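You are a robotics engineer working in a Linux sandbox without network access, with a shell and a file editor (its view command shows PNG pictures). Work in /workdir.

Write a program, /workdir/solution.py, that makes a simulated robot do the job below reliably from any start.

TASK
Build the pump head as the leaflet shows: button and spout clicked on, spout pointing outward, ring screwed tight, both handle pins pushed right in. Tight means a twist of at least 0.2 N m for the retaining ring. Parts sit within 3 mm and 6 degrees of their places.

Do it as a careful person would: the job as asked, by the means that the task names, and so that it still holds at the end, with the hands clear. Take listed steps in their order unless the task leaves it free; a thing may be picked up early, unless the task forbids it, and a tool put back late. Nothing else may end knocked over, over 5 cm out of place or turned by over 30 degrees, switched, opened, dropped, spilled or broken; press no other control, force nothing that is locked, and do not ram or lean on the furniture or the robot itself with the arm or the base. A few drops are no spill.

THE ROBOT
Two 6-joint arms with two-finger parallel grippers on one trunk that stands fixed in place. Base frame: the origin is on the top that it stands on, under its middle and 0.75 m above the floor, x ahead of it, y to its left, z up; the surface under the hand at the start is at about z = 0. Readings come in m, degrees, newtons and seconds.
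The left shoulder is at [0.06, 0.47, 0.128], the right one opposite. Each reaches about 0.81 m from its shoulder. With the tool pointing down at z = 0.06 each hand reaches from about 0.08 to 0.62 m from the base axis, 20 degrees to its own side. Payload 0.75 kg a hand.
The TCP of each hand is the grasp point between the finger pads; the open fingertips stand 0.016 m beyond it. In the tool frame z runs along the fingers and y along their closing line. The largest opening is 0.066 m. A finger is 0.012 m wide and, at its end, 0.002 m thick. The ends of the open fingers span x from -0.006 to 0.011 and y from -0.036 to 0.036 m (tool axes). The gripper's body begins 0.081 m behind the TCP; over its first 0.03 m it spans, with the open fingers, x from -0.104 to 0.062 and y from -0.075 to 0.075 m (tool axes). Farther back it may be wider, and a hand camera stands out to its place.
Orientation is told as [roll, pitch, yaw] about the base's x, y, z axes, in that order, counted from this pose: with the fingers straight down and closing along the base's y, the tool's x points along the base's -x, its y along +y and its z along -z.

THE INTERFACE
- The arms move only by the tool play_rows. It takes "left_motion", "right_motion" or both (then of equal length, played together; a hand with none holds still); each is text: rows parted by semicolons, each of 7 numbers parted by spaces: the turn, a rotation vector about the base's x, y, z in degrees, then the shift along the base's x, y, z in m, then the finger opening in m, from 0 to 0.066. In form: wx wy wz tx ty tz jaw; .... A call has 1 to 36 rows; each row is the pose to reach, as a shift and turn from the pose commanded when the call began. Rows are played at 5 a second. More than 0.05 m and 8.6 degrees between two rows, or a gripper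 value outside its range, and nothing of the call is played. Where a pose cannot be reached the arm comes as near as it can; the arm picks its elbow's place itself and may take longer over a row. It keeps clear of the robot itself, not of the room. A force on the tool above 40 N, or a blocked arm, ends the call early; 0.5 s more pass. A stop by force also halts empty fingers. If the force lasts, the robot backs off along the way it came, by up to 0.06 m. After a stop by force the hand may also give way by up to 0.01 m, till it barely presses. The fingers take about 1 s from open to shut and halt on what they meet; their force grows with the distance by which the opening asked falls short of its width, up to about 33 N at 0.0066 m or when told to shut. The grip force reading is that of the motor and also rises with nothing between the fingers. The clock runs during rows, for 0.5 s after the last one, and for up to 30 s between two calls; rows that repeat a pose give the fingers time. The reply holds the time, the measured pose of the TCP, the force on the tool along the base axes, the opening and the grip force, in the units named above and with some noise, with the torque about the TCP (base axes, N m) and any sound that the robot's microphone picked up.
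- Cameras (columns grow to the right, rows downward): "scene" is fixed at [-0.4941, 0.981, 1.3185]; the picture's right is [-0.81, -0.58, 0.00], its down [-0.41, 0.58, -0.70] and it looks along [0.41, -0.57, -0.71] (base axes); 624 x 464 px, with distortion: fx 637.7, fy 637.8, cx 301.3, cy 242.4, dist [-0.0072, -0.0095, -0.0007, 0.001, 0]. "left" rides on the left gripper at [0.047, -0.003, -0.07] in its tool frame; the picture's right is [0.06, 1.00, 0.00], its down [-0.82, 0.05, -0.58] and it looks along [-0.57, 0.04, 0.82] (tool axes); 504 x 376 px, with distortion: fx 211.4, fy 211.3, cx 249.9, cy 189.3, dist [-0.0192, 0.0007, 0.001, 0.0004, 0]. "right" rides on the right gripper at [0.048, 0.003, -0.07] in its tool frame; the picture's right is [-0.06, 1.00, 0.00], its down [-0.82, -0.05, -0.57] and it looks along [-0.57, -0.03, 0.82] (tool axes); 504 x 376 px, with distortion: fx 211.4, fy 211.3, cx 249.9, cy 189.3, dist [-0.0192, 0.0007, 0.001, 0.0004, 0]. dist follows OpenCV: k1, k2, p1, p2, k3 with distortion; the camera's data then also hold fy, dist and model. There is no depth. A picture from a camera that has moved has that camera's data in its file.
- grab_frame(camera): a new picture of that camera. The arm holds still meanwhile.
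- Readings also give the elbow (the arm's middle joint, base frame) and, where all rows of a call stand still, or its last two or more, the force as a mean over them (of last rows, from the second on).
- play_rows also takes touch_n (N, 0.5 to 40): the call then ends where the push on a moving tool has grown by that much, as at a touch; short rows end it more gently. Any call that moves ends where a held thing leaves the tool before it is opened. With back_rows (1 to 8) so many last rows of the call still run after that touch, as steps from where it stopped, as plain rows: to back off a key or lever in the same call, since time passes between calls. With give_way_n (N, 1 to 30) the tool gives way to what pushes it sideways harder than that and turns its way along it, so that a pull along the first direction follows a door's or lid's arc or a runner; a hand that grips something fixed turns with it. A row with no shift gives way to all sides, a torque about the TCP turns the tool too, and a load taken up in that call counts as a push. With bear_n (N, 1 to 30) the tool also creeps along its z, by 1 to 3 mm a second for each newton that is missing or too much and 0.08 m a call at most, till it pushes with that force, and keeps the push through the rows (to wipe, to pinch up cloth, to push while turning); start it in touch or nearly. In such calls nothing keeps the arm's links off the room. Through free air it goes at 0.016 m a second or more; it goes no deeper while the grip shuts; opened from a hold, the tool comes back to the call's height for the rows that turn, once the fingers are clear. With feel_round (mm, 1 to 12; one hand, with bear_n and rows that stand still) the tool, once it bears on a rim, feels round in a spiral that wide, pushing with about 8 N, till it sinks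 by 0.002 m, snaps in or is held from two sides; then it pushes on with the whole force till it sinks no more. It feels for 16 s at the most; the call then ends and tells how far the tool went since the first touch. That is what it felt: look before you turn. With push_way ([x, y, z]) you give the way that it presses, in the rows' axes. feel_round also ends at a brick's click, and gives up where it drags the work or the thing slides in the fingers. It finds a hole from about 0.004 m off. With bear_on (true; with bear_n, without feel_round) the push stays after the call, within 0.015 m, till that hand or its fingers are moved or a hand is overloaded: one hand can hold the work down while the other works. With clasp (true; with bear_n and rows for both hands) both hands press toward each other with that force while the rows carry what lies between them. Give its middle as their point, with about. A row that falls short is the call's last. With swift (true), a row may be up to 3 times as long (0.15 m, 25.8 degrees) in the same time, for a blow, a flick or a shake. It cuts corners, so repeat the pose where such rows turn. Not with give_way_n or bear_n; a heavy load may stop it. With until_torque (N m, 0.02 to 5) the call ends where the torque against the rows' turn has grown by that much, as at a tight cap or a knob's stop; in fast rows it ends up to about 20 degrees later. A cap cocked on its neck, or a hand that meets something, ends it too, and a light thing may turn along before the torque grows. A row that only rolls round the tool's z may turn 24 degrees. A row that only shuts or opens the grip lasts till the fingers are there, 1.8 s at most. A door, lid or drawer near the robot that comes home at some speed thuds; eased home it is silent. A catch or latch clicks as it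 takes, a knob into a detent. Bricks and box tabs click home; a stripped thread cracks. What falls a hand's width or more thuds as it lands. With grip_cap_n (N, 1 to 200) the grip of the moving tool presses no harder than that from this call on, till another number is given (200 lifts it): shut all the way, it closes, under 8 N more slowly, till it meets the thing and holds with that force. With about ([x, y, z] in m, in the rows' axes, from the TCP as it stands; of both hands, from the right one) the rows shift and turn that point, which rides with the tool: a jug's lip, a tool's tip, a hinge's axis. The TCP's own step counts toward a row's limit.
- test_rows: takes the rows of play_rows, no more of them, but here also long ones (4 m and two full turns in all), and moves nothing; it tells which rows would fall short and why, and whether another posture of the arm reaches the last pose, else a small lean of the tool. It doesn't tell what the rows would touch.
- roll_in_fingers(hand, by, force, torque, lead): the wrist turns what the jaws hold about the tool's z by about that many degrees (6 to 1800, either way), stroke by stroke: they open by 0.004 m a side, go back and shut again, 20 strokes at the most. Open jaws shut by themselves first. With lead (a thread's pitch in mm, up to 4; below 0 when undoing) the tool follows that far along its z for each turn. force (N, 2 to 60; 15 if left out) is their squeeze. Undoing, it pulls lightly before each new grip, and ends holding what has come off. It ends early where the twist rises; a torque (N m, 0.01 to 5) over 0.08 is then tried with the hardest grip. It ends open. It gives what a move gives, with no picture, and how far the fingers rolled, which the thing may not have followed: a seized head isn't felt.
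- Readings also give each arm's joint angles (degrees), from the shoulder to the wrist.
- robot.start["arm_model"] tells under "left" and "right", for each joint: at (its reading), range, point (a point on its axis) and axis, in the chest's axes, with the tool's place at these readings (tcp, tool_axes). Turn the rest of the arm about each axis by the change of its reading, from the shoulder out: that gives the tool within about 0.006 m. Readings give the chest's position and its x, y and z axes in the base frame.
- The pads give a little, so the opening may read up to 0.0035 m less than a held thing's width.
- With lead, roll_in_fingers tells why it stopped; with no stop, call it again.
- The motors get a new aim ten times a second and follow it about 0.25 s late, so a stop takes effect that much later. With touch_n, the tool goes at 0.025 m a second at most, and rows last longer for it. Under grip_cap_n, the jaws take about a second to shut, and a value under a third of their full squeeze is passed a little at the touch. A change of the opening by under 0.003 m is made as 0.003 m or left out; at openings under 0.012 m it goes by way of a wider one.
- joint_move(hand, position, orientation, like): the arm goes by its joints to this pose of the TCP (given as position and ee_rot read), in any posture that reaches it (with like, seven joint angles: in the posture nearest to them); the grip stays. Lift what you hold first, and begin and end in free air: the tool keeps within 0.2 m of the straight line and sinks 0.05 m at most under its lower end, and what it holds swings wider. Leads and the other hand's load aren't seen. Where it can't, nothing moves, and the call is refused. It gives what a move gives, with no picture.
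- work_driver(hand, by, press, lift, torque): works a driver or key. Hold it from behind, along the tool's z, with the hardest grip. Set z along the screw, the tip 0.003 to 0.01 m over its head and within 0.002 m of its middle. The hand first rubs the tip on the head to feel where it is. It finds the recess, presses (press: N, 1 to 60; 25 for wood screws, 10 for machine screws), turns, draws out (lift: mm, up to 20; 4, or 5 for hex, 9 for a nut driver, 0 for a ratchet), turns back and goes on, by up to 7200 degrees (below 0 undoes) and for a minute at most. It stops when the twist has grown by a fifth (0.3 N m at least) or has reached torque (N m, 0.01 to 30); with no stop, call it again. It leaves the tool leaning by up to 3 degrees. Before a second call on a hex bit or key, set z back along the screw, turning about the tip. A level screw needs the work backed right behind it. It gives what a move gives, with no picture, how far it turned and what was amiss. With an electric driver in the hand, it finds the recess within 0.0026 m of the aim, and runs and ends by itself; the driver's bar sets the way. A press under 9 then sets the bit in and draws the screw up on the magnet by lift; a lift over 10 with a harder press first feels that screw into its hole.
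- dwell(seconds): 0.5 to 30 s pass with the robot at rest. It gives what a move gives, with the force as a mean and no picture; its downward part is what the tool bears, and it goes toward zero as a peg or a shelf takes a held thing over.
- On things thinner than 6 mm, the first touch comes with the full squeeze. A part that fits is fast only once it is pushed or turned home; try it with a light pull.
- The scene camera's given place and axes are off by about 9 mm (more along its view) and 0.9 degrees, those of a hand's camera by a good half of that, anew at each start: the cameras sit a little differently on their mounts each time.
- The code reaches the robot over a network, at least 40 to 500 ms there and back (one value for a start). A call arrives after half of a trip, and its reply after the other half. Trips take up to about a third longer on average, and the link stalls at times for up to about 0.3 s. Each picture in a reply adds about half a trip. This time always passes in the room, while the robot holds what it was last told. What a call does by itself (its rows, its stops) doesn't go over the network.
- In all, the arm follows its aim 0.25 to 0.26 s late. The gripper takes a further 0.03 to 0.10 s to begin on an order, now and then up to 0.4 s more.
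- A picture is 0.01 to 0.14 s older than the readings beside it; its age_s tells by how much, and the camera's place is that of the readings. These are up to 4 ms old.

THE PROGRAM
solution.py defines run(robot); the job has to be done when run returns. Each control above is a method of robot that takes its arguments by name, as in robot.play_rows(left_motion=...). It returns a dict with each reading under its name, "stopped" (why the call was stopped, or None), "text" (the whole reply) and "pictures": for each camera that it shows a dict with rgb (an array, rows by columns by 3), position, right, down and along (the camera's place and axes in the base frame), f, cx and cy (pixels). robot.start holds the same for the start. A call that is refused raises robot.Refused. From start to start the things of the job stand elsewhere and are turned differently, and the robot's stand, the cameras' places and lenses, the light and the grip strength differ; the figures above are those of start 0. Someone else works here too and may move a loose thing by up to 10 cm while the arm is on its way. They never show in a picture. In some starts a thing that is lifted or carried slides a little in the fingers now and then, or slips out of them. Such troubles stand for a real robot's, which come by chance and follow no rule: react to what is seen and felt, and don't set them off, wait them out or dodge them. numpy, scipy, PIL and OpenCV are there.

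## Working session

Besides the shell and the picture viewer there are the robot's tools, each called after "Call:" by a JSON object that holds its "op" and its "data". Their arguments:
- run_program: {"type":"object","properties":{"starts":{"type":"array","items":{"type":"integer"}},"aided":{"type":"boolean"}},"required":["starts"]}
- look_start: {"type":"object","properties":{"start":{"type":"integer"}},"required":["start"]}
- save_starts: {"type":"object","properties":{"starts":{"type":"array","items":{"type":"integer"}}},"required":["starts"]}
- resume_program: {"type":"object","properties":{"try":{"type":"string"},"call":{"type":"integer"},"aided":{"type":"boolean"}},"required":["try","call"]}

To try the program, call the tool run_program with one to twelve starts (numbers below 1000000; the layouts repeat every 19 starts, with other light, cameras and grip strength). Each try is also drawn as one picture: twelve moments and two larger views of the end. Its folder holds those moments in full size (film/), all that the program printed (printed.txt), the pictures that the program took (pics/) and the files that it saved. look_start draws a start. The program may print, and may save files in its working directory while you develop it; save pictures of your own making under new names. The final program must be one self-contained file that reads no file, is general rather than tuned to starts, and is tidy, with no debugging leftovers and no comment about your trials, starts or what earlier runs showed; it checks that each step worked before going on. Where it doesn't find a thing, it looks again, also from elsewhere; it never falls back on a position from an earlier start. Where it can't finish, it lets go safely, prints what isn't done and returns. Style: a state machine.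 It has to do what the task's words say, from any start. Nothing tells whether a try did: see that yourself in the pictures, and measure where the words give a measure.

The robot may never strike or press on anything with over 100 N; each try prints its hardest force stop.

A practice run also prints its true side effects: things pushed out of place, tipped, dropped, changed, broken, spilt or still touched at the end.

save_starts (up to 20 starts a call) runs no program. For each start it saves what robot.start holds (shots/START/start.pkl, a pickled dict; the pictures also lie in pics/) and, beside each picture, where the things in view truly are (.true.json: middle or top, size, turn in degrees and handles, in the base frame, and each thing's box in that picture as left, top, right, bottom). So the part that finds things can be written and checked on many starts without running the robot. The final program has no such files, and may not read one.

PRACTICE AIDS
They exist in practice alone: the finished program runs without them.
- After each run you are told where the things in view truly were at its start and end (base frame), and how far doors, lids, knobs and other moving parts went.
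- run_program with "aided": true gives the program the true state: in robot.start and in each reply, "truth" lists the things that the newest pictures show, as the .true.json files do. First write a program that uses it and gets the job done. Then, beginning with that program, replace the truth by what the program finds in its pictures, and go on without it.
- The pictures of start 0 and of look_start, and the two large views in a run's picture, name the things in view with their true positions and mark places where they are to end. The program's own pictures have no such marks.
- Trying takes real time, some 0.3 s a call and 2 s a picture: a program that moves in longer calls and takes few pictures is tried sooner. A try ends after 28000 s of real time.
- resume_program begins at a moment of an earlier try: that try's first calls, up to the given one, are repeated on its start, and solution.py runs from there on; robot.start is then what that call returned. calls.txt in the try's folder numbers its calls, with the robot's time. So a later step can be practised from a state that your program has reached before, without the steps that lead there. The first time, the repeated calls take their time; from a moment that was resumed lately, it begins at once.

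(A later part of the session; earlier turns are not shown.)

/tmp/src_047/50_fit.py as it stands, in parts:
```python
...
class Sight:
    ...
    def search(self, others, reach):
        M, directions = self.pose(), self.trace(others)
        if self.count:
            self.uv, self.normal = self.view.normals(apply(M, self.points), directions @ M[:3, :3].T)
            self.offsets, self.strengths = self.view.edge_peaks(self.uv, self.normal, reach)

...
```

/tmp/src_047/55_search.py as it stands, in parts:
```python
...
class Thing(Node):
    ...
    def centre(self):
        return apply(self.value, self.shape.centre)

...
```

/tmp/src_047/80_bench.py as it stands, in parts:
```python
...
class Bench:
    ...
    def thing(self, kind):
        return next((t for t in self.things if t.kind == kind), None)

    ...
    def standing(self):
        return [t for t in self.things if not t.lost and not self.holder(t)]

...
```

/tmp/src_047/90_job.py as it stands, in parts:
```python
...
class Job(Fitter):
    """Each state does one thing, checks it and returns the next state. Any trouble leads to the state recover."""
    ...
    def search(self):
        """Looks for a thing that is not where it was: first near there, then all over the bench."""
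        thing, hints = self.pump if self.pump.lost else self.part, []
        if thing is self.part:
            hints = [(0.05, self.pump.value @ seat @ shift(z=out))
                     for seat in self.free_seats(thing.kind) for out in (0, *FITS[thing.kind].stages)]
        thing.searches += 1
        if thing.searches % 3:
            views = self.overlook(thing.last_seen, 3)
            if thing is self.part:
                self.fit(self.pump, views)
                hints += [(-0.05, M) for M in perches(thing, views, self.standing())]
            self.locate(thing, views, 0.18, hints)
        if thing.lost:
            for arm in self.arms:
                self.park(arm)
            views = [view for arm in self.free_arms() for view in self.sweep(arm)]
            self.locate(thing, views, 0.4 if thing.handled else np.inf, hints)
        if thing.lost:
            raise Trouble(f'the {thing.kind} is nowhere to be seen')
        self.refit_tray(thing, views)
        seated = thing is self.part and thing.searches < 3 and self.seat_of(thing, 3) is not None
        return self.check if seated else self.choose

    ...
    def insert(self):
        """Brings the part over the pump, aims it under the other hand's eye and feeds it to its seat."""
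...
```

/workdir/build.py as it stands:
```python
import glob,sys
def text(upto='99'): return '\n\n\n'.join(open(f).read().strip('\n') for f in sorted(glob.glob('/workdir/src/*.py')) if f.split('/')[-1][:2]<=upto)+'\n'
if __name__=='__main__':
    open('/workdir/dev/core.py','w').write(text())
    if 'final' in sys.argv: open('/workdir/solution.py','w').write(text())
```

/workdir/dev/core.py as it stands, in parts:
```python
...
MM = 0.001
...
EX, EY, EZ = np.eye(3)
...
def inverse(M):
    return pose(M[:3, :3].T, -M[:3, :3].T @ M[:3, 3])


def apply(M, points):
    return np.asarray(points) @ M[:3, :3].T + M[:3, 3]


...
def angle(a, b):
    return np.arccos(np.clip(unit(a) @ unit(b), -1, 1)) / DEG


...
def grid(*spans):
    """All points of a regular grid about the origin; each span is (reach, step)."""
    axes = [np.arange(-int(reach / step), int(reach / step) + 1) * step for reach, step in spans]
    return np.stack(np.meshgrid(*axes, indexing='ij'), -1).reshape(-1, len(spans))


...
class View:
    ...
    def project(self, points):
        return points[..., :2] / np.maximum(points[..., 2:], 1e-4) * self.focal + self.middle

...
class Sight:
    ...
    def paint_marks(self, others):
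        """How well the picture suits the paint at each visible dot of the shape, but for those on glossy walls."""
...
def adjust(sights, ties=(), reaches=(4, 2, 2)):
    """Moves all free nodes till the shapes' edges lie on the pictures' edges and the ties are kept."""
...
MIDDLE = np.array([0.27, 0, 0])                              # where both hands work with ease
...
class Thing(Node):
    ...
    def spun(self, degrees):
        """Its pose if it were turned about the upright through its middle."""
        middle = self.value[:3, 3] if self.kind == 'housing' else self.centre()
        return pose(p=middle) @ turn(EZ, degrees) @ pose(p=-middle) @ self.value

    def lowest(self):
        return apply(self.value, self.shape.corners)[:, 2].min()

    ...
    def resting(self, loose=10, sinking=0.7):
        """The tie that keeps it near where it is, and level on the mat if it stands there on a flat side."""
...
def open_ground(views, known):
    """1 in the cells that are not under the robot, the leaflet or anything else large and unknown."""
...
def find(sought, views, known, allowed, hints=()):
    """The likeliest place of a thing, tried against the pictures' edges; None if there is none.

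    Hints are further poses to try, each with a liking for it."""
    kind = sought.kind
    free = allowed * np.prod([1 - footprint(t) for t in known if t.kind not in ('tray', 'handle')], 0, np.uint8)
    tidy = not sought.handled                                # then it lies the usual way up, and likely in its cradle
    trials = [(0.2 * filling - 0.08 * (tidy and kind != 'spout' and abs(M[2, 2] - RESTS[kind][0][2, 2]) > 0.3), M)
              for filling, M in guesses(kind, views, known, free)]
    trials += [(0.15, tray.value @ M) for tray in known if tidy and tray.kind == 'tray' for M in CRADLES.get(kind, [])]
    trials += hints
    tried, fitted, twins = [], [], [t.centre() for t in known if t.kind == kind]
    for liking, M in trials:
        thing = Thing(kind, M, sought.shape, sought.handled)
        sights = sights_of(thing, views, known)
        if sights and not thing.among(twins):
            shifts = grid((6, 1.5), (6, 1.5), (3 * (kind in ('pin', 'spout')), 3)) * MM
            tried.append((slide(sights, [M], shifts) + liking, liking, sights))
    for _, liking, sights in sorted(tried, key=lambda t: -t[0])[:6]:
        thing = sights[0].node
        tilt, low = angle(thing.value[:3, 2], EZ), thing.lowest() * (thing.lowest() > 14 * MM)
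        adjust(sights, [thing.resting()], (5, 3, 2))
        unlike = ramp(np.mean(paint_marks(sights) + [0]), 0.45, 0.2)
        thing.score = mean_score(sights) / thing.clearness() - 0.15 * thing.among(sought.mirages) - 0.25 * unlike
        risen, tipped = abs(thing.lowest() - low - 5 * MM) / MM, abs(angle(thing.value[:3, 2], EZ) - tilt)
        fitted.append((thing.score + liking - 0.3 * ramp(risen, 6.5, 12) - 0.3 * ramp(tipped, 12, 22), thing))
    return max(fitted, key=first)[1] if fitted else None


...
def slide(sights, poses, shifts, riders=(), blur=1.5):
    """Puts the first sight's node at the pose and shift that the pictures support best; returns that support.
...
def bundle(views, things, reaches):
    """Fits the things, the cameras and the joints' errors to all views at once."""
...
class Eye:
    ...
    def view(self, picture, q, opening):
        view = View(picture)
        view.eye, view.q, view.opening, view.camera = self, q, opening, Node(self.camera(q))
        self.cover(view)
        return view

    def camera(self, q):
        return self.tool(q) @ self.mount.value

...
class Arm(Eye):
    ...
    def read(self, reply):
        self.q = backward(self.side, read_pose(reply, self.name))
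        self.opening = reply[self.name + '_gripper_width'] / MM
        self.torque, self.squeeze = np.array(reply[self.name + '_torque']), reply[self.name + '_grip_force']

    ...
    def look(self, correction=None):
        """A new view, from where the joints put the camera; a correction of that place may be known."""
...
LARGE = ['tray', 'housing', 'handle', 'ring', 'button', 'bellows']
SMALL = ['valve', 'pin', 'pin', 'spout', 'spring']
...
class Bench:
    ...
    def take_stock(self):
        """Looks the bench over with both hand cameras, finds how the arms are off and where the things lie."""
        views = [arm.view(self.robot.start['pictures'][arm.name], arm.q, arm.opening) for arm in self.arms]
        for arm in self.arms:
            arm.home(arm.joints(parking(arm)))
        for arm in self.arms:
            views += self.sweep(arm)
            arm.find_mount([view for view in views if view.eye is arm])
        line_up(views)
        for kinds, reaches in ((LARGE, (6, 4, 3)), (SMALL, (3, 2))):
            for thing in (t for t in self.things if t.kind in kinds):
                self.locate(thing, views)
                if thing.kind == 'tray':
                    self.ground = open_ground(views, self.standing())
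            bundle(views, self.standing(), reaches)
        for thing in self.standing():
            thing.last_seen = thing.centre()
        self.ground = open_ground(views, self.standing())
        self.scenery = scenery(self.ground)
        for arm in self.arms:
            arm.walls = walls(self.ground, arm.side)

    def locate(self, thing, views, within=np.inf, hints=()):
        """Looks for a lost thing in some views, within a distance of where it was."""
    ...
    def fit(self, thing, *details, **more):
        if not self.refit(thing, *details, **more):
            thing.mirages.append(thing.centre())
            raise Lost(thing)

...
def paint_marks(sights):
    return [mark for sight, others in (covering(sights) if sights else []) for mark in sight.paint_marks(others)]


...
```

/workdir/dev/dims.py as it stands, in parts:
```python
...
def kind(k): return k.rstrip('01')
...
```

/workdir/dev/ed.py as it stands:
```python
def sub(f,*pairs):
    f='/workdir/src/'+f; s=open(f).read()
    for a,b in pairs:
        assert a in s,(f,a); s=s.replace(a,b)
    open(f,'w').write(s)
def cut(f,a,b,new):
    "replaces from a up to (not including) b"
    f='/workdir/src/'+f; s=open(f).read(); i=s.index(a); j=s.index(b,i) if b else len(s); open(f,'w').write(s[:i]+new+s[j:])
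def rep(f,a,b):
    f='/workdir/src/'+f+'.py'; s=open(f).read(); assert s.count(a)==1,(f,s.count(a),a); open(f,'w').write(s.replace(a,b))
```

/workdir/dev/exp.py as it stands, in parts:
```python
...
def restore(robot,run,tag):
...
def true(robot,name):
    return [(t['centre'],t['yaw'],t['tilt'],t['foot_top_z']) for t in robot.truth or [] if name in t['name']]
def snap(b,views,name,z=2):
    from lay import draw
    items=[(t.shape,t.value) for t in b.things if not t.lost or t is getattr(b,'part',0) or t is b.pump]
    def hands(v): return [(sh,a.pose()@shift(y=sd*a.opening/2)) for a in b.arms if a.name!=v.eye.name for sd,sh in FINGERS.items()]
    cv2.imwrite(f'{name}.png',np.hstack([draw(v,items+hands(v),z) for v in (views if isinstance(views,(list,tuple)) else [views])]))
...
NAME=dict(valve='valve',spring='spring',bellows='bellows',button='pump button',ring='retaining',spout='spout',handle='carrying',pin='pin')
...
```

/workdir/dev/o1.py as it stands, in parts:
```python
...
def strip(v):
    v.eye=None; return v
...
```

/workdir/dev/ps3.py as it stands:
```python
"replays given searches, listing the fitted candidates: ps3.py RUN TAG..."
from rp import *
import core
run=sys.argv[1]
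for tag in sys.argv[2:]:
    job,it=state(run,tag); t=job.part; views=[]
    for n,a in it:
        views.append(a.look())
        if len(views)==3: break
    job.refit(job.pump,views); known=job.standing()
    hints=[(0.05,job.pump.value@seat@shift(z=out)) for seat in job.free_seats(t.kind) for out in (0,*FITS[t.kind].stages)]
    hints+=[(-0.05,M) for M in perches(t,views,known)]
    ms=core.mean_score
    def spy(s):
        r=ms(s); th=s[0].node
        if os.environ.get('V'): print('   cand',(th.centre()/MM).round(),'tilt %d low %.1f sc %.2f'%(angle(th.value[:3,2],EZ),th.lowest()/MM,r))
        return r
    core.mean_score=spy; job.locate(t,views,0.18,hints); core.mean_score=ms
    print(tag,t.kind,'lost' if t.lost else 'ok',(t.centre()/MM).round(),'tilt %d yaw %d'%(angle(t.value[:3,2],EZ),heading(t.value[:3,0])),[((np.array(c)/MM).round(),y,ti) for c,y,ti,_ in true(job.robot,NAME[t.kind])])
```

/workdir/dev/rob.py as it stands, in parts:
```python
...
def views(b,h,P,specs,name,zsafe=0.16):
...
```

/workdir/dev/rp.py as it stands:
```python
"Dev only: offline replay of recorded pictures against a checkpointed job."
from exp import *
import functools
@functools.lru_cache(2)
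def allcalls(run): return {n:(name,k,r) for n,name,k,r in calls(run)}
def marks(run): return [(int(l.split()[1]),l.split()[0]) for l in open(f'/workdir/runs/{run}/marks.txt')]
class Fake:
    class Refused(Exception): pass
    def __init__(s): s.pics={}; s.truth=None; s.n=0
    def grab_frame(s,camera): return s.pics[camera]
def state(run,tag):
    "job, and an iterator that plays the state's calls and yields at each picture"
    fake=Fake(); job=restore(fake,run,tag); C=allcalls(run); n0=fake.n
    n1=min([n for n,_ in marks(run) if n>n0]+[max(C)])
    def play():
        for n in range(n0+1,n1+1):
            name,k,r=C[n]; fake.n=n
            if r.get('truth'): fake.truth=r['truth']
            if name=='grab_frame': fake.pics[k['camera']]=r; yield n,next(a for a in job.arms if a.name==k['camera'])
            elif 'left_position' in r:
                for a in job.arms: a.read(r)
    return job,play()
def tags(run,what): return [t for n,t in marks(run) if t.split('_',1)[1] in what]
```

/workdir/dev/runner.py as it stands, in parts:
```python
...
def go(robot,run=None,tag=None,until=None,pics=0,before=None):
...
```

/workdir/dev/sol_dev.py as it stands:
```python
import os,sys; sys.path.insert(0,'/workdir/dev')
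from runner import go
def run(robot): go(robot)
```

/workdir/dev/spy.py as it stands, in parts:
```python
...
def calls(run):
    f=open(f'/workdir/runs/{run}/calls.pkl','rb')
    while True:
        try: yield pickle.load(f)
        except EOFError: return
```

```bash
cd /workdir/dev; export OMP_NUM_THREADS=1 OPENBLAS_NUM_THREADS=1 PYTHONPATH=.:$PYTHONPATH; python3 - <<'EOF'
from ed import *
rep('80_bench','''        for thing in self.standing():
            thing.last_seen = thing.centre()
        self.ground''','''        for thing in self.things:                            # what is not found is first sought about the tray
            thing.last_seen = self.thing('tray').last_seen if thing.lost else thing.centre()
        self.ground''')
rep('90_job','''        thing, hints = self.pump if self.pump.lost else self.part, []
        if thing is self.part:
''','''        thing, hints = self.pump if self.pump.lost else self.part, []
        fallen = thing is self.part and thing.handled        # then it may lie at any tilt, also on the pump
        if fallen:
''')
rep('90_job','''            if thing is self.part:
                self.fit(self.pump, views)
                hints +=''','''            if fallen:
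                self.fit(self.pump, views)
                hints +=''')
rep('90_job','''        seated = thing is self.part and thing.searches < 3''','''        seated = fallen and thing.searches < 3''')
EOF
cd ..; python3 build.py; sed -n '/def search/,/def arrange/p' src/90_job.py; cat > solution.py <<'EOF'
import os,sys; sys.path.insert(0,'/workdir/dev')
from runner import *
def run(robot):
    real=Job.survey
    def survey(self):
        real(self); t=self.thing('spout'); t.lost=True; t.last_seen=self.thing('tray').last_seen; self.steps=['spout']
        return self.choose
    Job.survey=survey
    go(robot,until=lambda job,name: name=='arrange')
EOF
```

```text
    def search(self):
        """Looks for a thing that is not where it was: first near there, then all over the bench."""
        thing, hints = self.pump if self.pump.lost else self.part, []
        fallen = thing is self.part and thing.handled        # then it may lie at any tilt, also on the pump
        if fallen:
            hints = [(0.05, self.pump.value @ seat @ shift(z=out))
                     for seat in self.free_seats(thing.kind) for out in (0, *FITS[thing.kind].stages)]
        thing.searches += 1
        if thing.searches % 3:
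            views = self.overlook(thing.last_seen, 3)
            if fallen:
                self.fit(self.pump, views)
                hints += [(-0.05, M) for M in perches(thing, views, self.standing())]
            self.locate(thing, views, 0.18, hints)
        if thing.lost:
            for arm in self.arms:
                self.park(arm)
            views = [view for arm in self.free_arms() for view in self.sweep(arm)]
            self.locate(thing, views, 0.4 if thing.handled else np.inf, hints)
        if thing.lost:
            raise Trouble(f'the {thing.kind} is nowhere to be seen')
        self.refit_tray(thing, views)
        seated = fallen and thing.searches < 3 and self.seat_of(thing, 3) is not None
        return self.check if seated else self.choose

    def arrange(self):
```

Call:
{"op": "run_program", "data": {"starts": [112,93,84,96,87,74], "aided": true}}

```text
start 112: the program ran to its end; ended at 140 s after 58 calls; force stops 0; side effects: none; picture: runs/048_start112/film.png
truly, at the start (base frame, m): pump housing middle [0.201, 0.095, 0.027], turned -134.0 degrees; air valve middle [0.446, 0.103, 0.017], turned 148.0 degrees; pump spring middle [0.392, 0.028, 0.017], turned 45.0 degrees; pump bellows middle [0.112, -0.174, 0.023], turned 4.0 degrees; carrying handle middle [0.377, -0.129, 0.008], turned -172.0 degrees; handle pin middle [0.316, 0.296, 0.016], turned 93.0 degrees; handle pin middle [0.316, 0.221, 0.016], turned 93.0 degrees; pump button middle [0.218, -0.093, 0.009], turned 32.0 degrees; retaining ring middle [0.199, -0.203, 0.01], turned -26.0 degrees; pouring spout middle [0.238, 0.342, 0.015], turned -32.0 degrees; leaflet middle [0.576, 0.043, 0.133], turned -88.0 degrees
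truly, at the end (base frame, m): pump housing middle [0.201, 0.095, 0.027], turned -134.0 degrees; air valve middle [0.446, 0.103, 0.017], turned 148.0 degrees; pump spring middle [0.392, 0.028, 0.017], turned 45.0 degrees; pump bellows middle [0.112, -0.174, 0.023], turned 4.0 degrees; carrying handle middle [0.377, -0.129, 0.008], turned -172.0 degrees; handle pin middle [0.316, 0.296, 0.016], turned 93.0 degrees; handle pin middle [0.316, 0.221, 0.016], turned 93.0 degrees; pump button middle [0.218, -0.093, 0.009], turned 32.0 degrees; retaining ring middle [0.199, -0.203, 0.01], turned -26.0 degrees; pouring spout middle [0.238, 0.342, 0.015], turned -32.0 degrees; bezel ring middle [0.319, 0.64, 0.006], turned -90.0 degrees; leaflet middle [0.576, 0.043, 0.133], turned -88.0 degrees; push button middle [0.224, 0.686, 0.008], turned -90.0 degrees; bezel ring middle [0.319, 0.725, 0.006], turned -90.0 degrees

start 93: the program ran to its end; ended at 257 s after 105 calls; force stops 0; side effects: none; picture: runs/048_start93/film.png
truly, at the start (base frame, m): pump housing middle [0.201, 0.095, 0.027], turned -134.0 degrees; air valve middle [0.446, 0.103, 0.017], turned 148.0 degrees; pump spring middle [0.392, 0.028, 0.017], turned 45.0 degrees; pump bellows middle [0.112, -0.174, 0.023], turned 4.0 degrees; carrying handle middle [0.377, -0.129, 0.008], turned -172.0 degrees; handle pin middle [0.316, 0.296, 0.016], turned 93.0 degrees; handle pin middle [0.316, 0.221, 0.016], turned 93.0 degrees; pump button middle [0.218, -0.093, 0.009], turned 32.0 degrees; retaining ring middle [0.199, -0.203, 0.01], turned -26.0 degrees; pouring spout middle [0.238, 0.342, 0.015], turned -32.0 degrees; leaflet middle [0.576, 0.043, 0.133], turned -88.0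 degrees
truly, at the end (base frame, m): pump housing middle [0.201, 0.095, 0.027], turned -134.0 degrees; air valve middle [0.446, 0.103, 0.017], turned 148.0 degrees; pump spring middle [0.392, 0.028, 0.017], turned 45.0 degrees; pump bellows middle [0.112, -0.174, 0.023], turned 4.0 degrees; carrying handle middle [0.377, -0.129, 0.008], turned -172.0 degrees; handle pin middle [0.316, 0.296, 0.016], turned 93.0 degrees; handle pin middle [0.316, 0.221, 0.016], turned 93.0 degrees; pump button middle [0.218, -0.093, 0.009], turned 32.0 degrees; retaining ring middle [0.199, -0.203, 0.01], turned -26.0 degrees; pouring spout middle [0.238, 0.342, 0.015], turned -32.0 degrees; bezel ring middle [0.319, 0.64, 0.006], turned -90.0 degrees; push button middle [0.224, 0.686, 0.008], turned -90.0 degrees; bezel ring middle [0.319, 0.725, 0.006], turned -90.0 degrees

start 84: the program ran to its end; ended at 138 s after 58 calls; force stops 0; side effects: none; picture: runs/048_start84/film.png
truly, at the start (base frame, m): pump housing middle [0.174, -0.013, 0.027], turned -75.0 degrees; air valve middle [0.321, -0.116, 0.017], turned -165.0 degrees; pump spring middle [0.267, 0.091, 0.017], turned -73.0 degrees; pump bellows middle [0.353, 0.015, 0.023], turned -76.0 degrees; carrying handle middle [0.363, -0.315, 0.008], turned 34.0 degrees; handle pin middle [0.266, 0.246, 0.016], turned 93.0 degrees; handle pin middle [0.266, 0.171, 0.016], turned 93.0 degrees; pump button middle [0.25, -0.155, 0.009], turned 173.0 degrees; retaining ring middle [0.209, -0.311, 0.01], turned 26.0 degrees; pouring spout middle [0.182, 0.279, 0.015], turned 151.0 degrees; leaflet middle [0.521, 0.03, 0.133], turned -92.0 degrees
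truly, at the end (base frame, m): pump housing middle [0.174, -0.013, 0.027], turned -75.0 degrees; air valve middle [0.321, -0.116, 0.017], turned -165.0 degrees; pump spring middle [0.267, 0.091, 0.017], turned -73.0 degrees; pump bellows middle [0.353, 0.015, 0.023], turned -76.0 degrees; carrying handle middle [0.363, -0.315, 0.008], turned 34.0 degrees; handle pin middle [0.266, 0.246, 0.016], turned 93.0 degrees; handle pin middle [0.266, 0.171, 0.016], turned 93.0 degrees; pump button middle [0.25, -0.155, 0.009], turned 173.0 degrees; retaining ring middle [0.209, -0.311, 0.01], turned 26.0 degrees; pouring spout middle [0.182, 0.279, 0.015], turned 151.0 degrees; leaflet middle [0.521, 0.03, 0.133], turned -92.0 degrees; bezel ring middle [0.269, 0.59, 0.006], turned -90.0 degrees

start 96: the program ran to its end; ended at 158 s after 59 calls; force stops 0; side effects: none; picture: runs/048_start96/film.png
truly, at the start (base frame, m): pump housing middle [0.363, 0.033, 0.027], turned 8.0 degrees; air valve middle [0.46, 0.136, 0.017], turned 148.0 degrees; pump spring middle [0.472, 0.187, 0.017], turned -45.0 degrees; pump bellows middle [0.179, -0.298, 0.023], turned -104.0 degrees; carrying handle middle [0.375, -0.138, 0.008], turned 86.0 degrees; handle pin middle [0.366, 0.296, 0.016], turned 93.0 degrees; handle pin middle [0.366, 0.221, 0.016], turned 93.0 degrees; pump button middle [0.155, -0.181, 0.009], turned -115.0 degrees; retaining ring middle [0.258, -0.139, 0.01], turned -103.0 degrees; pouring spout middle [0.291, 0.333, 0.015], turned -24.0 degrees; leaflet middle [0.624, 0.007, 0.133], turned -93.0 degrees
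truly, at the end (base frame, m): pump housing middle [0.363, 0.033, 0.027], turned 8.0 degrees; pump spring middle [0.472, 0.187, 0.017], turned -45.0 degrees; pump bellows middle [0.179, -0.298, 0.023], turned -104.0 degrees; carrying handle middle [0.375, -0.138, 0.008], turned 86.0 degrees; handle pin middle [0.366, 0.296, 0.016], turned 93.0 degrees; handle pin middle [0.366, 0.221, 0.016], turned 93.0 degrees; pump button middle [0.155, -0.181, 0.009], turned -115.0 degrees; retaining ring middle [0.258, -0.139, 0.01], turned -103.0 degrees; pouring spout middle [0.291, 0.333, 0.015], turned -24.0 degrees; leaflet middle [0.624, 0.007, 0.133], turned -93.0 degrees; bezel ring middle [0.369, 0.64, 0.006], turned -90.0 degrees

start 87: the program ran to its end; ended at 143 s after 58 calls; force stops 0; side effects: none; picture: runs/048_start87/film.png
truly, at the start (base frame, m): pump housing middle [0.274, 0.076, 0.027], turned -8.0 degrees; air valve middle [0.414, 0.157, 0.017], turned 23.0 degrees; pump spring middle [0.423, 0.256, 0.017], turned 21.0 degrees; pump bellows middle [0.292, -0.104, 0.023], turned 163.0 degrees; carrying handle middle [0.371, -0.233, 0.008], turned 5.0 degrees; handle pin middle [0.316, 0.296, 0.016], turned 93.0 degrees; handle pin middle [0.316, 0.221, 0.016], turned 93.0 degrees; pump button middle [0.153, -0.019, 0.009], turned -3.0 degrees; retaining ring middle [0.111, -0.215, 0.01], turned -166.0 degrees; pouring spout middle [0.164, 0.327, 0.007], turned -130.0 degrees; leaflet middle [0.563, 0.018, 0.133], turned -90.0 degrees
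truly, at the end (base frame, m): pump housing middle [0.274, 0.076, 0.027], turned -8.0 degrees; air valve middle [0.414, 0.157, 0.017], turned 23.0 degrees; pump spring middle [0.423, 0.256, 0.017], turned 21.0 degrees; pump bellows middle [0.292, -0.104, 0.023], turned 163.0 degrees; carrying handle middle [0.371, -0.233, 0.008], turned 5.0 degrees; handle pin middle [0.316, 0.296, 0.016], turned 93.0 degrees; handle pin middle [0.316, 0.221, 0.016], turned 93.0 degrees; pump button middle [0.153, -0.019, 0.009], turned -3.0 degrees; retaining ring middle [0.111, -0.215, 0.01], turned -166.0 degrees; pouring spout middle [0.164, 0.327, 0.007], turned -130.0 degrees; leaflet middle [0.563, 0.018, 0.133], turned -90.0 degrees

start 74: the program ran to its end; ended at 155 s after 58 calls; force stops 0; side effects: none; picture: runs/048_start74/film.png
truly, at the start (base frame, m): pump housing middle [0.201, 0.095, 0.027], turned -134.0 degrees; air valve middle [0.446, 0.103, 0.017], turned 148.0 degrees; pump spring middle [0.392, 0.028, 0.017], turned 45.0 degrees; pump bellows middle [0.112, -0.174, 0.023], turned 4.0 degrees; carrying handle middle [0.377, -0.129, 0.008], turned -172.0 degrees; handle pin middle [0.316, 0.296, 0.016], turned 93.0 degrees; handle pin middle [0.316, 0.221, 0.016], turned 93.0 degrees; pump button middle [0.218, -0.093, 0.009], turned 32.0 degrees; retaining ring middle [0.199, -0.203, 0.01], turned -26.0 degrees; pouring spout middle [0.238, 0.342, 0.015], turned -32.0 degrees; leaflet middle [0.576, 0.043, 0.133], turned -88.0 degrees
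truly, at the end (base frame, m): pump housing middle [0.201, 0.095, 0.027], turned -134.0 degrees; air valve middle [0.446, 0.103, 0.017], turned 148.0 degrees; pump spring middle [0.392, 0.028, 0.017], turned 45.0 degrees; pump bellows middle [0.112, -0.174, 0.023], turned 4.0 degrees; carrying handle middle [0.377, -0.129, 0.008], turned -172.0 degrees; handle pin middle [0.316, 0.296, 0.016], turned 93.0 degrees; handle pin middle [0.316, 0.221, 0.016], turned 93.0 degrees; pump button middle [0.218, -0.093, 0.009], turned 32.0 degrees; retaining ring middle [0.199, -0.203, 0.01], turned -26.0 degrees; pouring spout middle [0.238, 0.342, 0.015], turned -32.0 degrees; leaflet middle [0.576, 0.043, 0.133], turned -88.0 degrees
```

```bash
cd /workdir; cp dev/sol_dev.py solution.py; for s in 112 93 84 96 87 74; do echo $s; grep "locate spout" runs/048_start$s/log.txt | sed 's/  */ /g' | cut -c1-150; done; cd dev; export PYTHONPATH=.:$PYTHONPATH; cat > t93.py <<'EOF'
from rp import *
import core
run=sys.argv[1]; job,it=state(run,'48_search'); t=job.part; views=[]
for n,a in it:
    views.append(a.look())
    if len(views)==3: break
known=job.standing(); ms=core.mean_score
def spy(s):
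    r=ms(s); th=s[0].node; print('   cand',(th.centre()/MM).round(),'tilt %d low %.1f sc %.2f'%(angle(th.value[:3,2],EZ),th.lowest()/MM,r),np.round([x.score for x in s if x.weight],2),'paint %.2f'%np.mean(paint_marks(s)+[0])); return r
core.mean_score=spy; job.locate(t,views,0.18); core.mean_score=ms; print(t.lost,true(job.robot,'spout'))
t.lost=False; snap(job,views,'/workdir/v/fp',2)
im=cv2.imread('/workdir/v/fp.png'); out=[]
for k,v in enumerate(views):
    x,y=(2*v.project(apply(inverse(v.camera.value),np.array(true(job.robot,'spout')[0][0])))).astype(int); x=np.clip(x,110,898)+1008*k; y=np.clip(y,110,640)
    out.append(cv2.resize(im[y-110:y+110,x-110:x+110],None,fx=2,fy=2))
cv2.imwrite('/workdir/v/fp.png',np.hstack(out))
EOF
python3 t93.py 048_start93
```

```text
112
 locate spout lost False sc 0.27 at [252. 342. 24.] z [ 0.01 -0. 1. ] true (238 342 15 y-32 t90)
 locate spout lost False sc 0.28 at [241. 332. 15.] z [-0.68 -0.73 0.01] true (238 342 15 y-32 t90)
93
 locate spout lost False sc 0.31 at [241. 332. 18.] z [-0.69 -0.72 0.01] true (238 342 15 y-32 t90)
 locate spout lost True sc 0.25 at [240. 332. 17.] z [-0.71 -0.7 -0.02] true (238 342 15 y-32 t90)
 locate spout lost False sc 0.29 at [241. 331. 17.] z [-0.72 -0.7 0. ] true (238 342 15 y-32 t90)
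84
 locate spout lost False sc 0.28 at [200. 302. 23.] z [-0.05 0. 1. ] true (182 279 15 y151 t90)
 locate spout lost False sc 0.49 at [184. 279. 15.] z [0.48 0.88 0.02] true (182 279 15 y151 t90)
96
 locate spout lost False sc 0.30 at [293. 331. 12.] z [-0.12 -0.99 -0.03] true (291 333 15 y-24 t90)
 locate spout lost False sc 0.46 at [295. 334. 16.] z [-0.39 -0.92 0.03] true (291 333 15 y-24 t90)
87
 locate spout lost False sc 0.56 at [165. 330. 6.] z [-0.76 0.64 0.01] true (164 327 7 y-130 t90)
 locate spout lost False sc 0.53 at [166. 329. 7.] z [-0.79 0.62 0.04] true (164 327 7 y-130 t90)
74
 locate spout lost False sc 0.64 at [243. 336. 17.] z [-0.54 -0.84 -0.05] true (238 342 15 y-32 t90)
 locate spout lost False sc 0.68 at [243. 336. 16.] z [-0.53 -0.85 -0.03] true (238 342 15 y-32 t90)
   cand [241. 331.  17.] tilt 89 low 8.6 sc 0.27 [0.23 0.32 0.29] paint 0.79
   cand [240. 334.  14.] tilt 86 low 6.0 sc 0.26 [0.23 0.29 0.27] paint 0.67
   cand [263. 337.  14.] tilt 91 low 5.0 sc 0.18 [0.16 0.17 0.21] paint 0.50
   cand [237. 329.  25.] tilt 174 low 8.5 sc 0.29 [0.36 0.3  0.16] paint 0.66
   cand [252. 342.  27.] tilt 2 low 10.0 sc 0.25 [0.2  0.24 0.36] paint 0.54
   cand [247. 336.  14.] tilt 90 low 4.2 sc 0.17 [0.13 0.24 0.17] paint 0.59
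True [([0.238, 0.342, 0.015], -32.0, 90, [0.004, 0.027])]
```

View /workdir/v/fp.png

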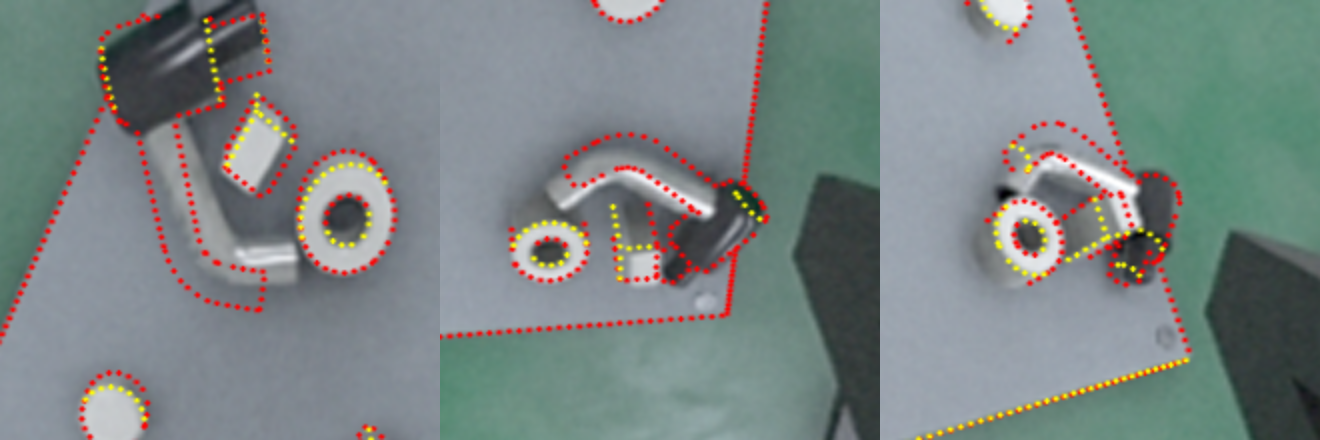

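```bash
cd /workdir/dev; export OMP_NUM_THREADS=1 OPENBLAS_NUM_THREADS=1 PYTHONPATH=.:$PYTHONPATH; cp core.py /tmp/core_old.py; python3 - <<'EOF'
from ed import *
rep('55_search','''        adjust(sights, [thing.resting()], (5, 3, 2))
''','''        slide(sights, [thing.spun(a) for a in range(-16, 17, 4)], grid((6, 1.5), (6, 1.5), (0, 1)) * MM)
        adjust(sights, [thing.resting()], (5, 3, 2))
''')
EOF
cd ..; python3 build.py; cd dev; python3 t93.py 048_start93; cat > sv.py <<'EOF'
"replays whole surveys; prints score, place error and yaw error of the finds: sv.py RUN..."
from rp import *
import core
from multiprocessing import Pool
def one(run):
    C={n:(name,k,r) for n,name,k,r in calls(run) if n<=48}; job=restore(None,run,'48_arrange' if os.path.exists(f'/workdir/runs/{run}/state_48_arrange.pkl') else '48_search'); views=[]; T={}
    for n in sorted(C):
        name,k,r=C[n]
        for t in r.get('truth') or []: T[t['name']+str(np.round(np.array(t['centre'])*50))]=t
        if name=='grab_frame':
            a=next(a for a in job.arms if a.name==k['camera']); views.append(a.view(r['pictures'][a.name],a.q,a.opening))
        elif 'left_position' in r:
            for a in job.arms: a.read(r)
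    job.ground[:]=1
    for t in job.things: t.lost=True; t.handled=False; t.last_seen=MIDDLE
    sc={}; fi=core.find
    def find(s,*a):
        r=fi(s,*a); sc[s]=r.score if r else -1; return r
    core.find=find; t0=time.time()
    for kinds,reaches in ((LARGE,(6,4,3)),(SMALL,(3,2))):
        for thing in (t for t in job.things if t.kind in kinds):
            job.locate(thing,views)
            if thing.kind=='tray': job.ground=open_ground(views,job.standing())
        bundle(views,job.standing(),reaches)
    core.find=fi; out=run[:3]+'_'+run[9:]
    for t in job.things:
        if t.kind=='tray': continue
        tt=min((x for x in T.values() if NAME.get(t.kind,t.kind) in x['name']),key=lambda x:np.linalg.norm(x['centre']-t.centre())); d=np.linalg.norm((tt['centre']-t.centre())[:2])/MM
        out+=' %s%d'%(t.kind[:3],100*sc[t])+('!LOST' if t.lost else '!%dmm'%d if d>18 else '')
    return out+' %ds'%(time.time()-t0)
if __name__=='__main__':
    with Pool(2) as p:
        for o in p.imap(one,sys.argv[1:]): print(o,flush=True)
EOF
python3 sv.py 048_start112 048_start93 048_start84 048_start96 043_start84 043_start87 043_start93 044_start112 044_start96 044_start90
```

```text
   cand [243. 336.  16.] tilt 91 low 7.7 sc 0.58 [0.68 0.56 0.48] paint 0.79
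   cand [243. 336.  16.] tilt 90 low 7.7 sc 0.57 [0.67 0.54 0.45] paint 0.79
   cand [271. 340.  15.] tilt 90 low 7.2 sc 0.18 [0.18 0.13 0.22] paint 0.40
   cand [237. 329.  25.] tilt 175 low 8.4 sc 0.29 [0.35 0.31 0.17] paint 0.66
   cand [255. 338.  31.] tilt 3 low 12.6 sc 0.24 [0.23 0.23 0.27] paint 0.47
   cand [245. 341.  14.] tilt 89 low 4.1 sc 0.21 [0.19 0.25 0.19] paint 0.63
False [([0.238, 0.342, 0.015], -32.0, 90, [0.004, 0.027])]
048_112 hou45 han54 rin70 but62 bel59 val59 pin57 pin53 spo57 spr61 15s
048_93 hou40 han46 rin67 but57 bel52 val55 pin53 pin47 spo55 spr58 15s
048_84 hou41 han62 rin72 but66 bel72 val64 pin54 pin51 spo46 spr60 15s
048_96 hou38 han65 rin73 but63 bel63 val58 pin53 pin46 spo55 spr53 15s
043_84 hou40 han63 rin71 but67 bel73 val65 pin53 pin52 spo45 spr62 14s
043_87 hou39 han56 rin67 but66 bel67 val60 pin58 pin50 spo55 spr58 14s
043_93 hou39 han44 rin67 but56 bel52 val54 pin51 pin43 spo56 spr59 14s
044_112 hou45 han55 rin71 but63 bel58 val58 pin50 pin56 spo57 spr63 15s
044_96 hou38 han65 rin72 but63 bel65 val56 pin52 pin45 spo56 spr56 14s
044_90 hou31 han61 rin71 but65 bel54 val63 pin41 pin33 spo45 spr50 14s
```

```bash
cd /workdir/dev; export OMP_NUM_THREADS=1 OPENBLAS_NUM_THREADS=1 PYTHONPATH=.:$PYTHONPATH; python3 sv.py $(cd ../runs; ls -d 040* 043* 044* 037* | grep -v -E "043_start(84|87|93)|044_start(112|96|90)") > /tmp/sv.txt 2>&1; grep -c . /tmp/sv.txt; grep -E '!|Err' /tmp/sv.txt; python3 - <<'EOF'
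import re,collections,numpy as np
S=collections.defaultdict(list)
for l in open('/tmp/sv.txt'):
    for k,v in re.findall(r' ([a-z]{3})(\d+)',l): S[k].append(int(v))
print({k:(min(v),int(np.median(v))) for k,v in S.items()})
EOF
cat ps.py | head -40
```

```text
34
{'hou': (35, 42), 'han': (49, 59), 'rin': (62, 70), 'but': (58, 66), 'bel': (54, 69), 'val': (54, 60), 'pin': (33, 49), 'spo': (42, 53), 'spr': (49, 59)}
"replays the first searches after each loss: ps.py RUN..."
from rp import *
import core
from multiprocessing import Pool
def one(c):
    run,tag,lasttag=c; job,it=state(run,tag); t=job.part
    if job.pump.lost or not t: return
    old=restore(None,run,lasttag); t.last_seen=old.part.centre(); t.handled=True
    views=[]
    for n,a in it:
        views.append(a.look())
        if len(views)==3: break
    if os.path.exists(f'/workdir/runs/{run}/drops.txt') is False: pass
    t0=time.time(); job.refit(job.pump,views); known=job.standing(); C=[]
    hints=[(0.05,job.pump.value@seat@shift(z=out)) for seat in job.free_seats(t.kind) for out in (0,*FITS[t.kind].stages)]
    hints+=[(-0.05,M) for M in perches(t,views,known)]
    fi=core.find
    def find(*a): C.append(fi(*a)); return C[-1]
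    core.find=find; job.locate(t,views,0.18,hints); core.find=fi
    T=true(job.robot,NAME[t.kind]); f=C[0]; extra=""
    if not t.lost and os.environ.get("H"): H=job.holds(t); extra="holds %s fit %.1f"%(round(H[0].cost,1) if H else None,job.easiest(job.fittings(t))[0])
    T=min(T,key=lambda x:np.linalg.norm(x[0]-f.centre())) if T and f else None
    print(run[4:],tag,t.kind,'lost' if t.lost else 'ok','sc %.2f'%f.score if f else '', 'err %d tilt %d/%d z %d'%(np.linalg.norm(T[0]-f.centre())/MM,angle(f.value[:3,2],EZ),T[2],T[0][2]/MM) if T else "no truth",extra,flush=True)
if __name__=='__main__':
    C=[]
    for r in sys.argv[1:]:
        for d in sorted(glob.glob(f'/workdir/runs/{r}*')):
            run=d.split('/')[-1]; M=[t for n,t in marks(run)]; seen=0
            for i,t in enumerate(M):
                if t.endswith('search') and M[i-2].endswith('insert'): C.append((run,t,t))
    with Pool(2) as p: p.map(one,C,1)
```

```bash
cd /workdir/dev; export OMP_NUM_THREADS=1 OPENBLAS_NUM_THREADS=1 PYTHONPATH=.:$PYTHONPATH; timeout 500 python3 ps.py 040 042 043 044 2>&1 | sort | cut -c1-100; cd ..; python3 dev/lint.py 2>/dev/null || (cd dev; python3 lint.py)
```

```text
start60 189_search spring ok sc 0.48 err 0 tilt 89/90 z 11 
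start60 84_search valve ok sc 0.53 err 3 tilt 99/99 z 8 
start61 1005_search pin ok sc 0.58 err 6 tilt 84/90 z 6 
start61 105_search spring ok sc 0.52 err 5 tilt 92/90 z 11 
start61 195_search bellows lost sc 0.70 err 5 tilt 0/0 z 23 
start61 351_search button ok sc 0.65 err 7 tilt 179/180 z 9 
start61 452_search ring ok sc 0.61 err 6 tilt 179/180 z 10 
start61 640_search spout ok sc 0.58 err 8 tilt 87/90 z 7 
start61 931_search handle ok sc 0.44 err 6 tilt 22/23 z 23 
start62 104_search spring ok sc 0.65 err 3 tilt 89/90 z 11 
start62 221_search bellows ok sc 0.54 err 4 tilt 89/90 z 24 
start62 320_search button ok sc 0.62 err 4 tilt 179/180 z 9 
start62 422_search ring ok sc 0.55 err 3 tilt 179/180 z 10 
start62 641_search spout ok sc 0.51 err 4 tilt 89/90 z 7 
start62 756_search handle ok sc 0.46 err 2 tilt 30/31 z 29 
start62 850_search pin ok sc 0.60 err 3 tilt 90/90 z 7 
start63 142_search bellows ok sc 0.70 err 4 tilt 156/157 z 23 
start63 284_search button ok sc 0.73 err 1 tilt 179/180 z 9 
start63 391_search ring ok sc 0.68 err 2 tilt 36/37 z 70 
start63 552_search spout ok sc 0.43 err 2 tilt 84/90 z 7 
start63 683_search handle ok sc 0.62 err 2 tilt 27/27 z 26 
start63 765_search pin ok sc 0.54 err 3 tilt 80/80 z 5 
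start64 179_search bellows lost sc 0.23 err 299 tilt 91/0 z 23 
start64 341_search button ok sc 0.61 err 7 tilt 179/180 z 9 
start64 438_search ring ok sc 0.58 err 7 tilt 45/44 z 36 
start64 615_search spout ok sc 0.46 err 6 tilt 90/90 z 7 
start64 756_search handle ok sc 0.48 err 5 tilt 14/15 z 44 
start65 223_search button ok sc 0.42 err 16 tilt 179/52 z 24 
start65 326_search ring ok sc 0.66 err 2 tilt 142/142 z 25 
start65 516_search spout ok sc 0.60 err 3 tilt 92/90 z 7 
start65 624_search handle ok sc 0.59 err 2 tilt 10/11 z 42 
start65 720_search pin ok sc 0.60 err 2 tilt 89/90 z 7 
start66 266_search button ok sc 0.68 err 3 tilt 179/180 z 9 
start66 359_search ring ok sc 0.61 err 3 tilt 15/17 z 66 
start66 521_search spout ok sc 0.50 err 1 tilt 86/90 z 7 
start66 636_search handle ok sc 0.63 err 2 tilt 14/14 z 42 
start66 762_search pin ok sc 0.49 err 3 tilt 82/90 z 7 
start67 206_search button ok sc 0.66 err 1 tilt 179/180 z 9 
start67 306_search ring ok sc 0.50 err 1 tilt 179/180 z 10 
start67 513_search spout ok sc 0.46 err 2 tilt 172/174 z 16 
start67 606_search handle ok sc 0.53 err 1 tilt 22/22 z 23 
start68 245_search ring ok sc 0.54 err 5 tilt 179/180 z 10 
start68 468_search spout ok sc 0.34 err 10 tilt 90/141 z 15 
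start68 599_search handle ok sc 0.59 err 4 tilt 0/0 z 8 
start68 672_search pin ok sc 0.51 err 101 tilt 88/91 z 16 
start69 389_search spout ok sc 0.51 err 4 tilt 90/90 z 7 
start69 496_search handle ok sc 0.54 err 4 tilt 19/19 z 21 
start69 570_search pin ok sc 0.57 err 3 tilt 89/90 z 7 
start94 425_search handle ok sc 0.53 err 2 tilt 89/90 z 42 
self attrs never set: set()
set but never read: set()
long lines: [] 2518
```

```bash
cd /workdir/dev; export OMP_NUM_THREADS=1 OPENBLAS_NUM_THREADS=1 PYTHONPATH=.:$PYTHONPATH; V=1 python3 ps3.py 040_start65 223_search; V=1 python3 ps3.py 040_start68 468_search; cp core.py /tmp/core_new.py; cp /tmp/core_old.py core.py; echo OLD; V=1 python3 ps3.py 040_start65 223_search; V=1 python3 ps3.py 040_start68 468_search; cp /tmp/core_new.py core.py
```

```text
   cand [231. -41.  66.] tilt 0 low 57.5 sc 0.39
   cand [163. -75.  25.] tilt 50 low 1.1 sc 0.56
   cand [166. -72.   9.] tilt 179 low 0.1 sc 0.42
   cand [163. -75.  26.] tilt 49 low 2.1 sc 0.56
   cand [231. -41.  67.] tilt 0 low 57.5 sc 0.40
   cand [163. -75.  26.] tilt 48 low 2.4 sc 0.56
223_search button ok [166. -72.   9.] tilt 179 yaw 12 [(array([160., -75.,  24.]), 116.0, 52)]
   cand [245. -95.   8.] tilt 90 low 0.5 sc 0.34
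   cand [242. -97.  15.] tilt 144 low -0.6 sc 0.43
   cand [242. -96.  14.] tilt 135 low 0.7 sc 0.42
   cand [245. -95.  11.] tilt 105 low -0.5 sc 0.36
   cand [243. -95.  15.] tilt 135 low -4.2 sc 0.30
   cand [244. -96.  11.] tilt 117 low 0.1 sc 0.36
468_search spout ok [245. -95.   8.] tilt 90 yaw -69 [(array([237., -97.,  15.]), -154.0, 141)]
OLD
   cand [231. -41.  66.] tilt 0 low 57.3 sc 0.38
   cand [163. -75.  26.] tilt 50 low 1.4 sc 0.55
   cand [166. -72.   9.] tilt 179 low 0.1 sc 0.42
   cand [163. -75.  26.] tilt 48 low 2.3 sc 0.55
   cand [231. -41.  66.] tilt 0 low 57.5 sc 0.39
   cand [163. -75.  26.] tilt 48 low 2.3 sc 0.56
223_search button ok [166. -72.   9.] tilt 179 yaw 0 [(array([160., -75.,  24.]), 116.0, 52)]
   cand [245. -95.   8.] tilt 91 low -0.1 sc 0.34
   cand [242. -97.  15.] tilt 144 low -0.6 sc 0.43
   cand [242. -96.  14.] tilt 134 low 0.8 sc 0.41
   cand [245. -95.  11.] tilt 105 low -0.5 sc 0.36
   cand [243. -95.  15.] tilt 135 low -4.0 sc 0.29
   cand [244. -97.  10.] tilt 119 low -2.1 sc 0.32
468_search spout ok [245. -95.   8.] tilt 91 yaw -69 [(array([237., -97.,  15.]), -154.0, 141)]
```

```bash
cd /workdir/dev; export OMP_NUM_THREADS=1 OPENBLAS_NUM_THREADS=1 PYTHONPATH=.:$PYTHONPATH; sed -i 's/hints+=\[(-0.05,M) for M in perches/hints+=[(float(os.environ.get("L",-0.05)),M) for M in perches/' ps.py; for L in 0.03; do L=$L timeout 560 python3 ps.py 040 042 043 044 2>&1 | sort > /tmp/ps_$L.txt; python3 - /tmp/ps_$L.txt <<'EOF'
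import re,sys
n=0
for l in open(sys.argv[1]):
    m=re.search(r'err (\d+) tilt (\d+)/(\d+)',l); n+=1
    if not m or int(m[1])>9 or abs(int(m[2])-int(m[3]))>10 or 'lost' in l: print(l.strip())
print(n)
EOF
done
```

```text
start61 195_search bellows lost sc 0.70 err 5 tilt 0/0 z 23
start64 179_search bellows lost sc 0.23 err 299 tilt 91/0 z 23
start68 672_search pin ok sc 0.51 err 101 tilt 88/91 z 16
49
```

```bash
cd /workdir/dev; export PYTHONPATH=.:$PYTHONPATH; python3 - <<'EOF'
from ed import *
rep('90_job','hints += [(-0.05, M) for M in perches','hints += [(0.03, M) for M in perches')
EOF
sed -i 's/(-0.05,M)/(0.03,M)/' ps3.py; sed -i 's/"L",-0.05/"L",0.03/' ps.py; cd ..; python3 build.py; cp dev/sol_dev.py solution.py; cp -r src /tmp/src_049
```

```text
(no output)
```

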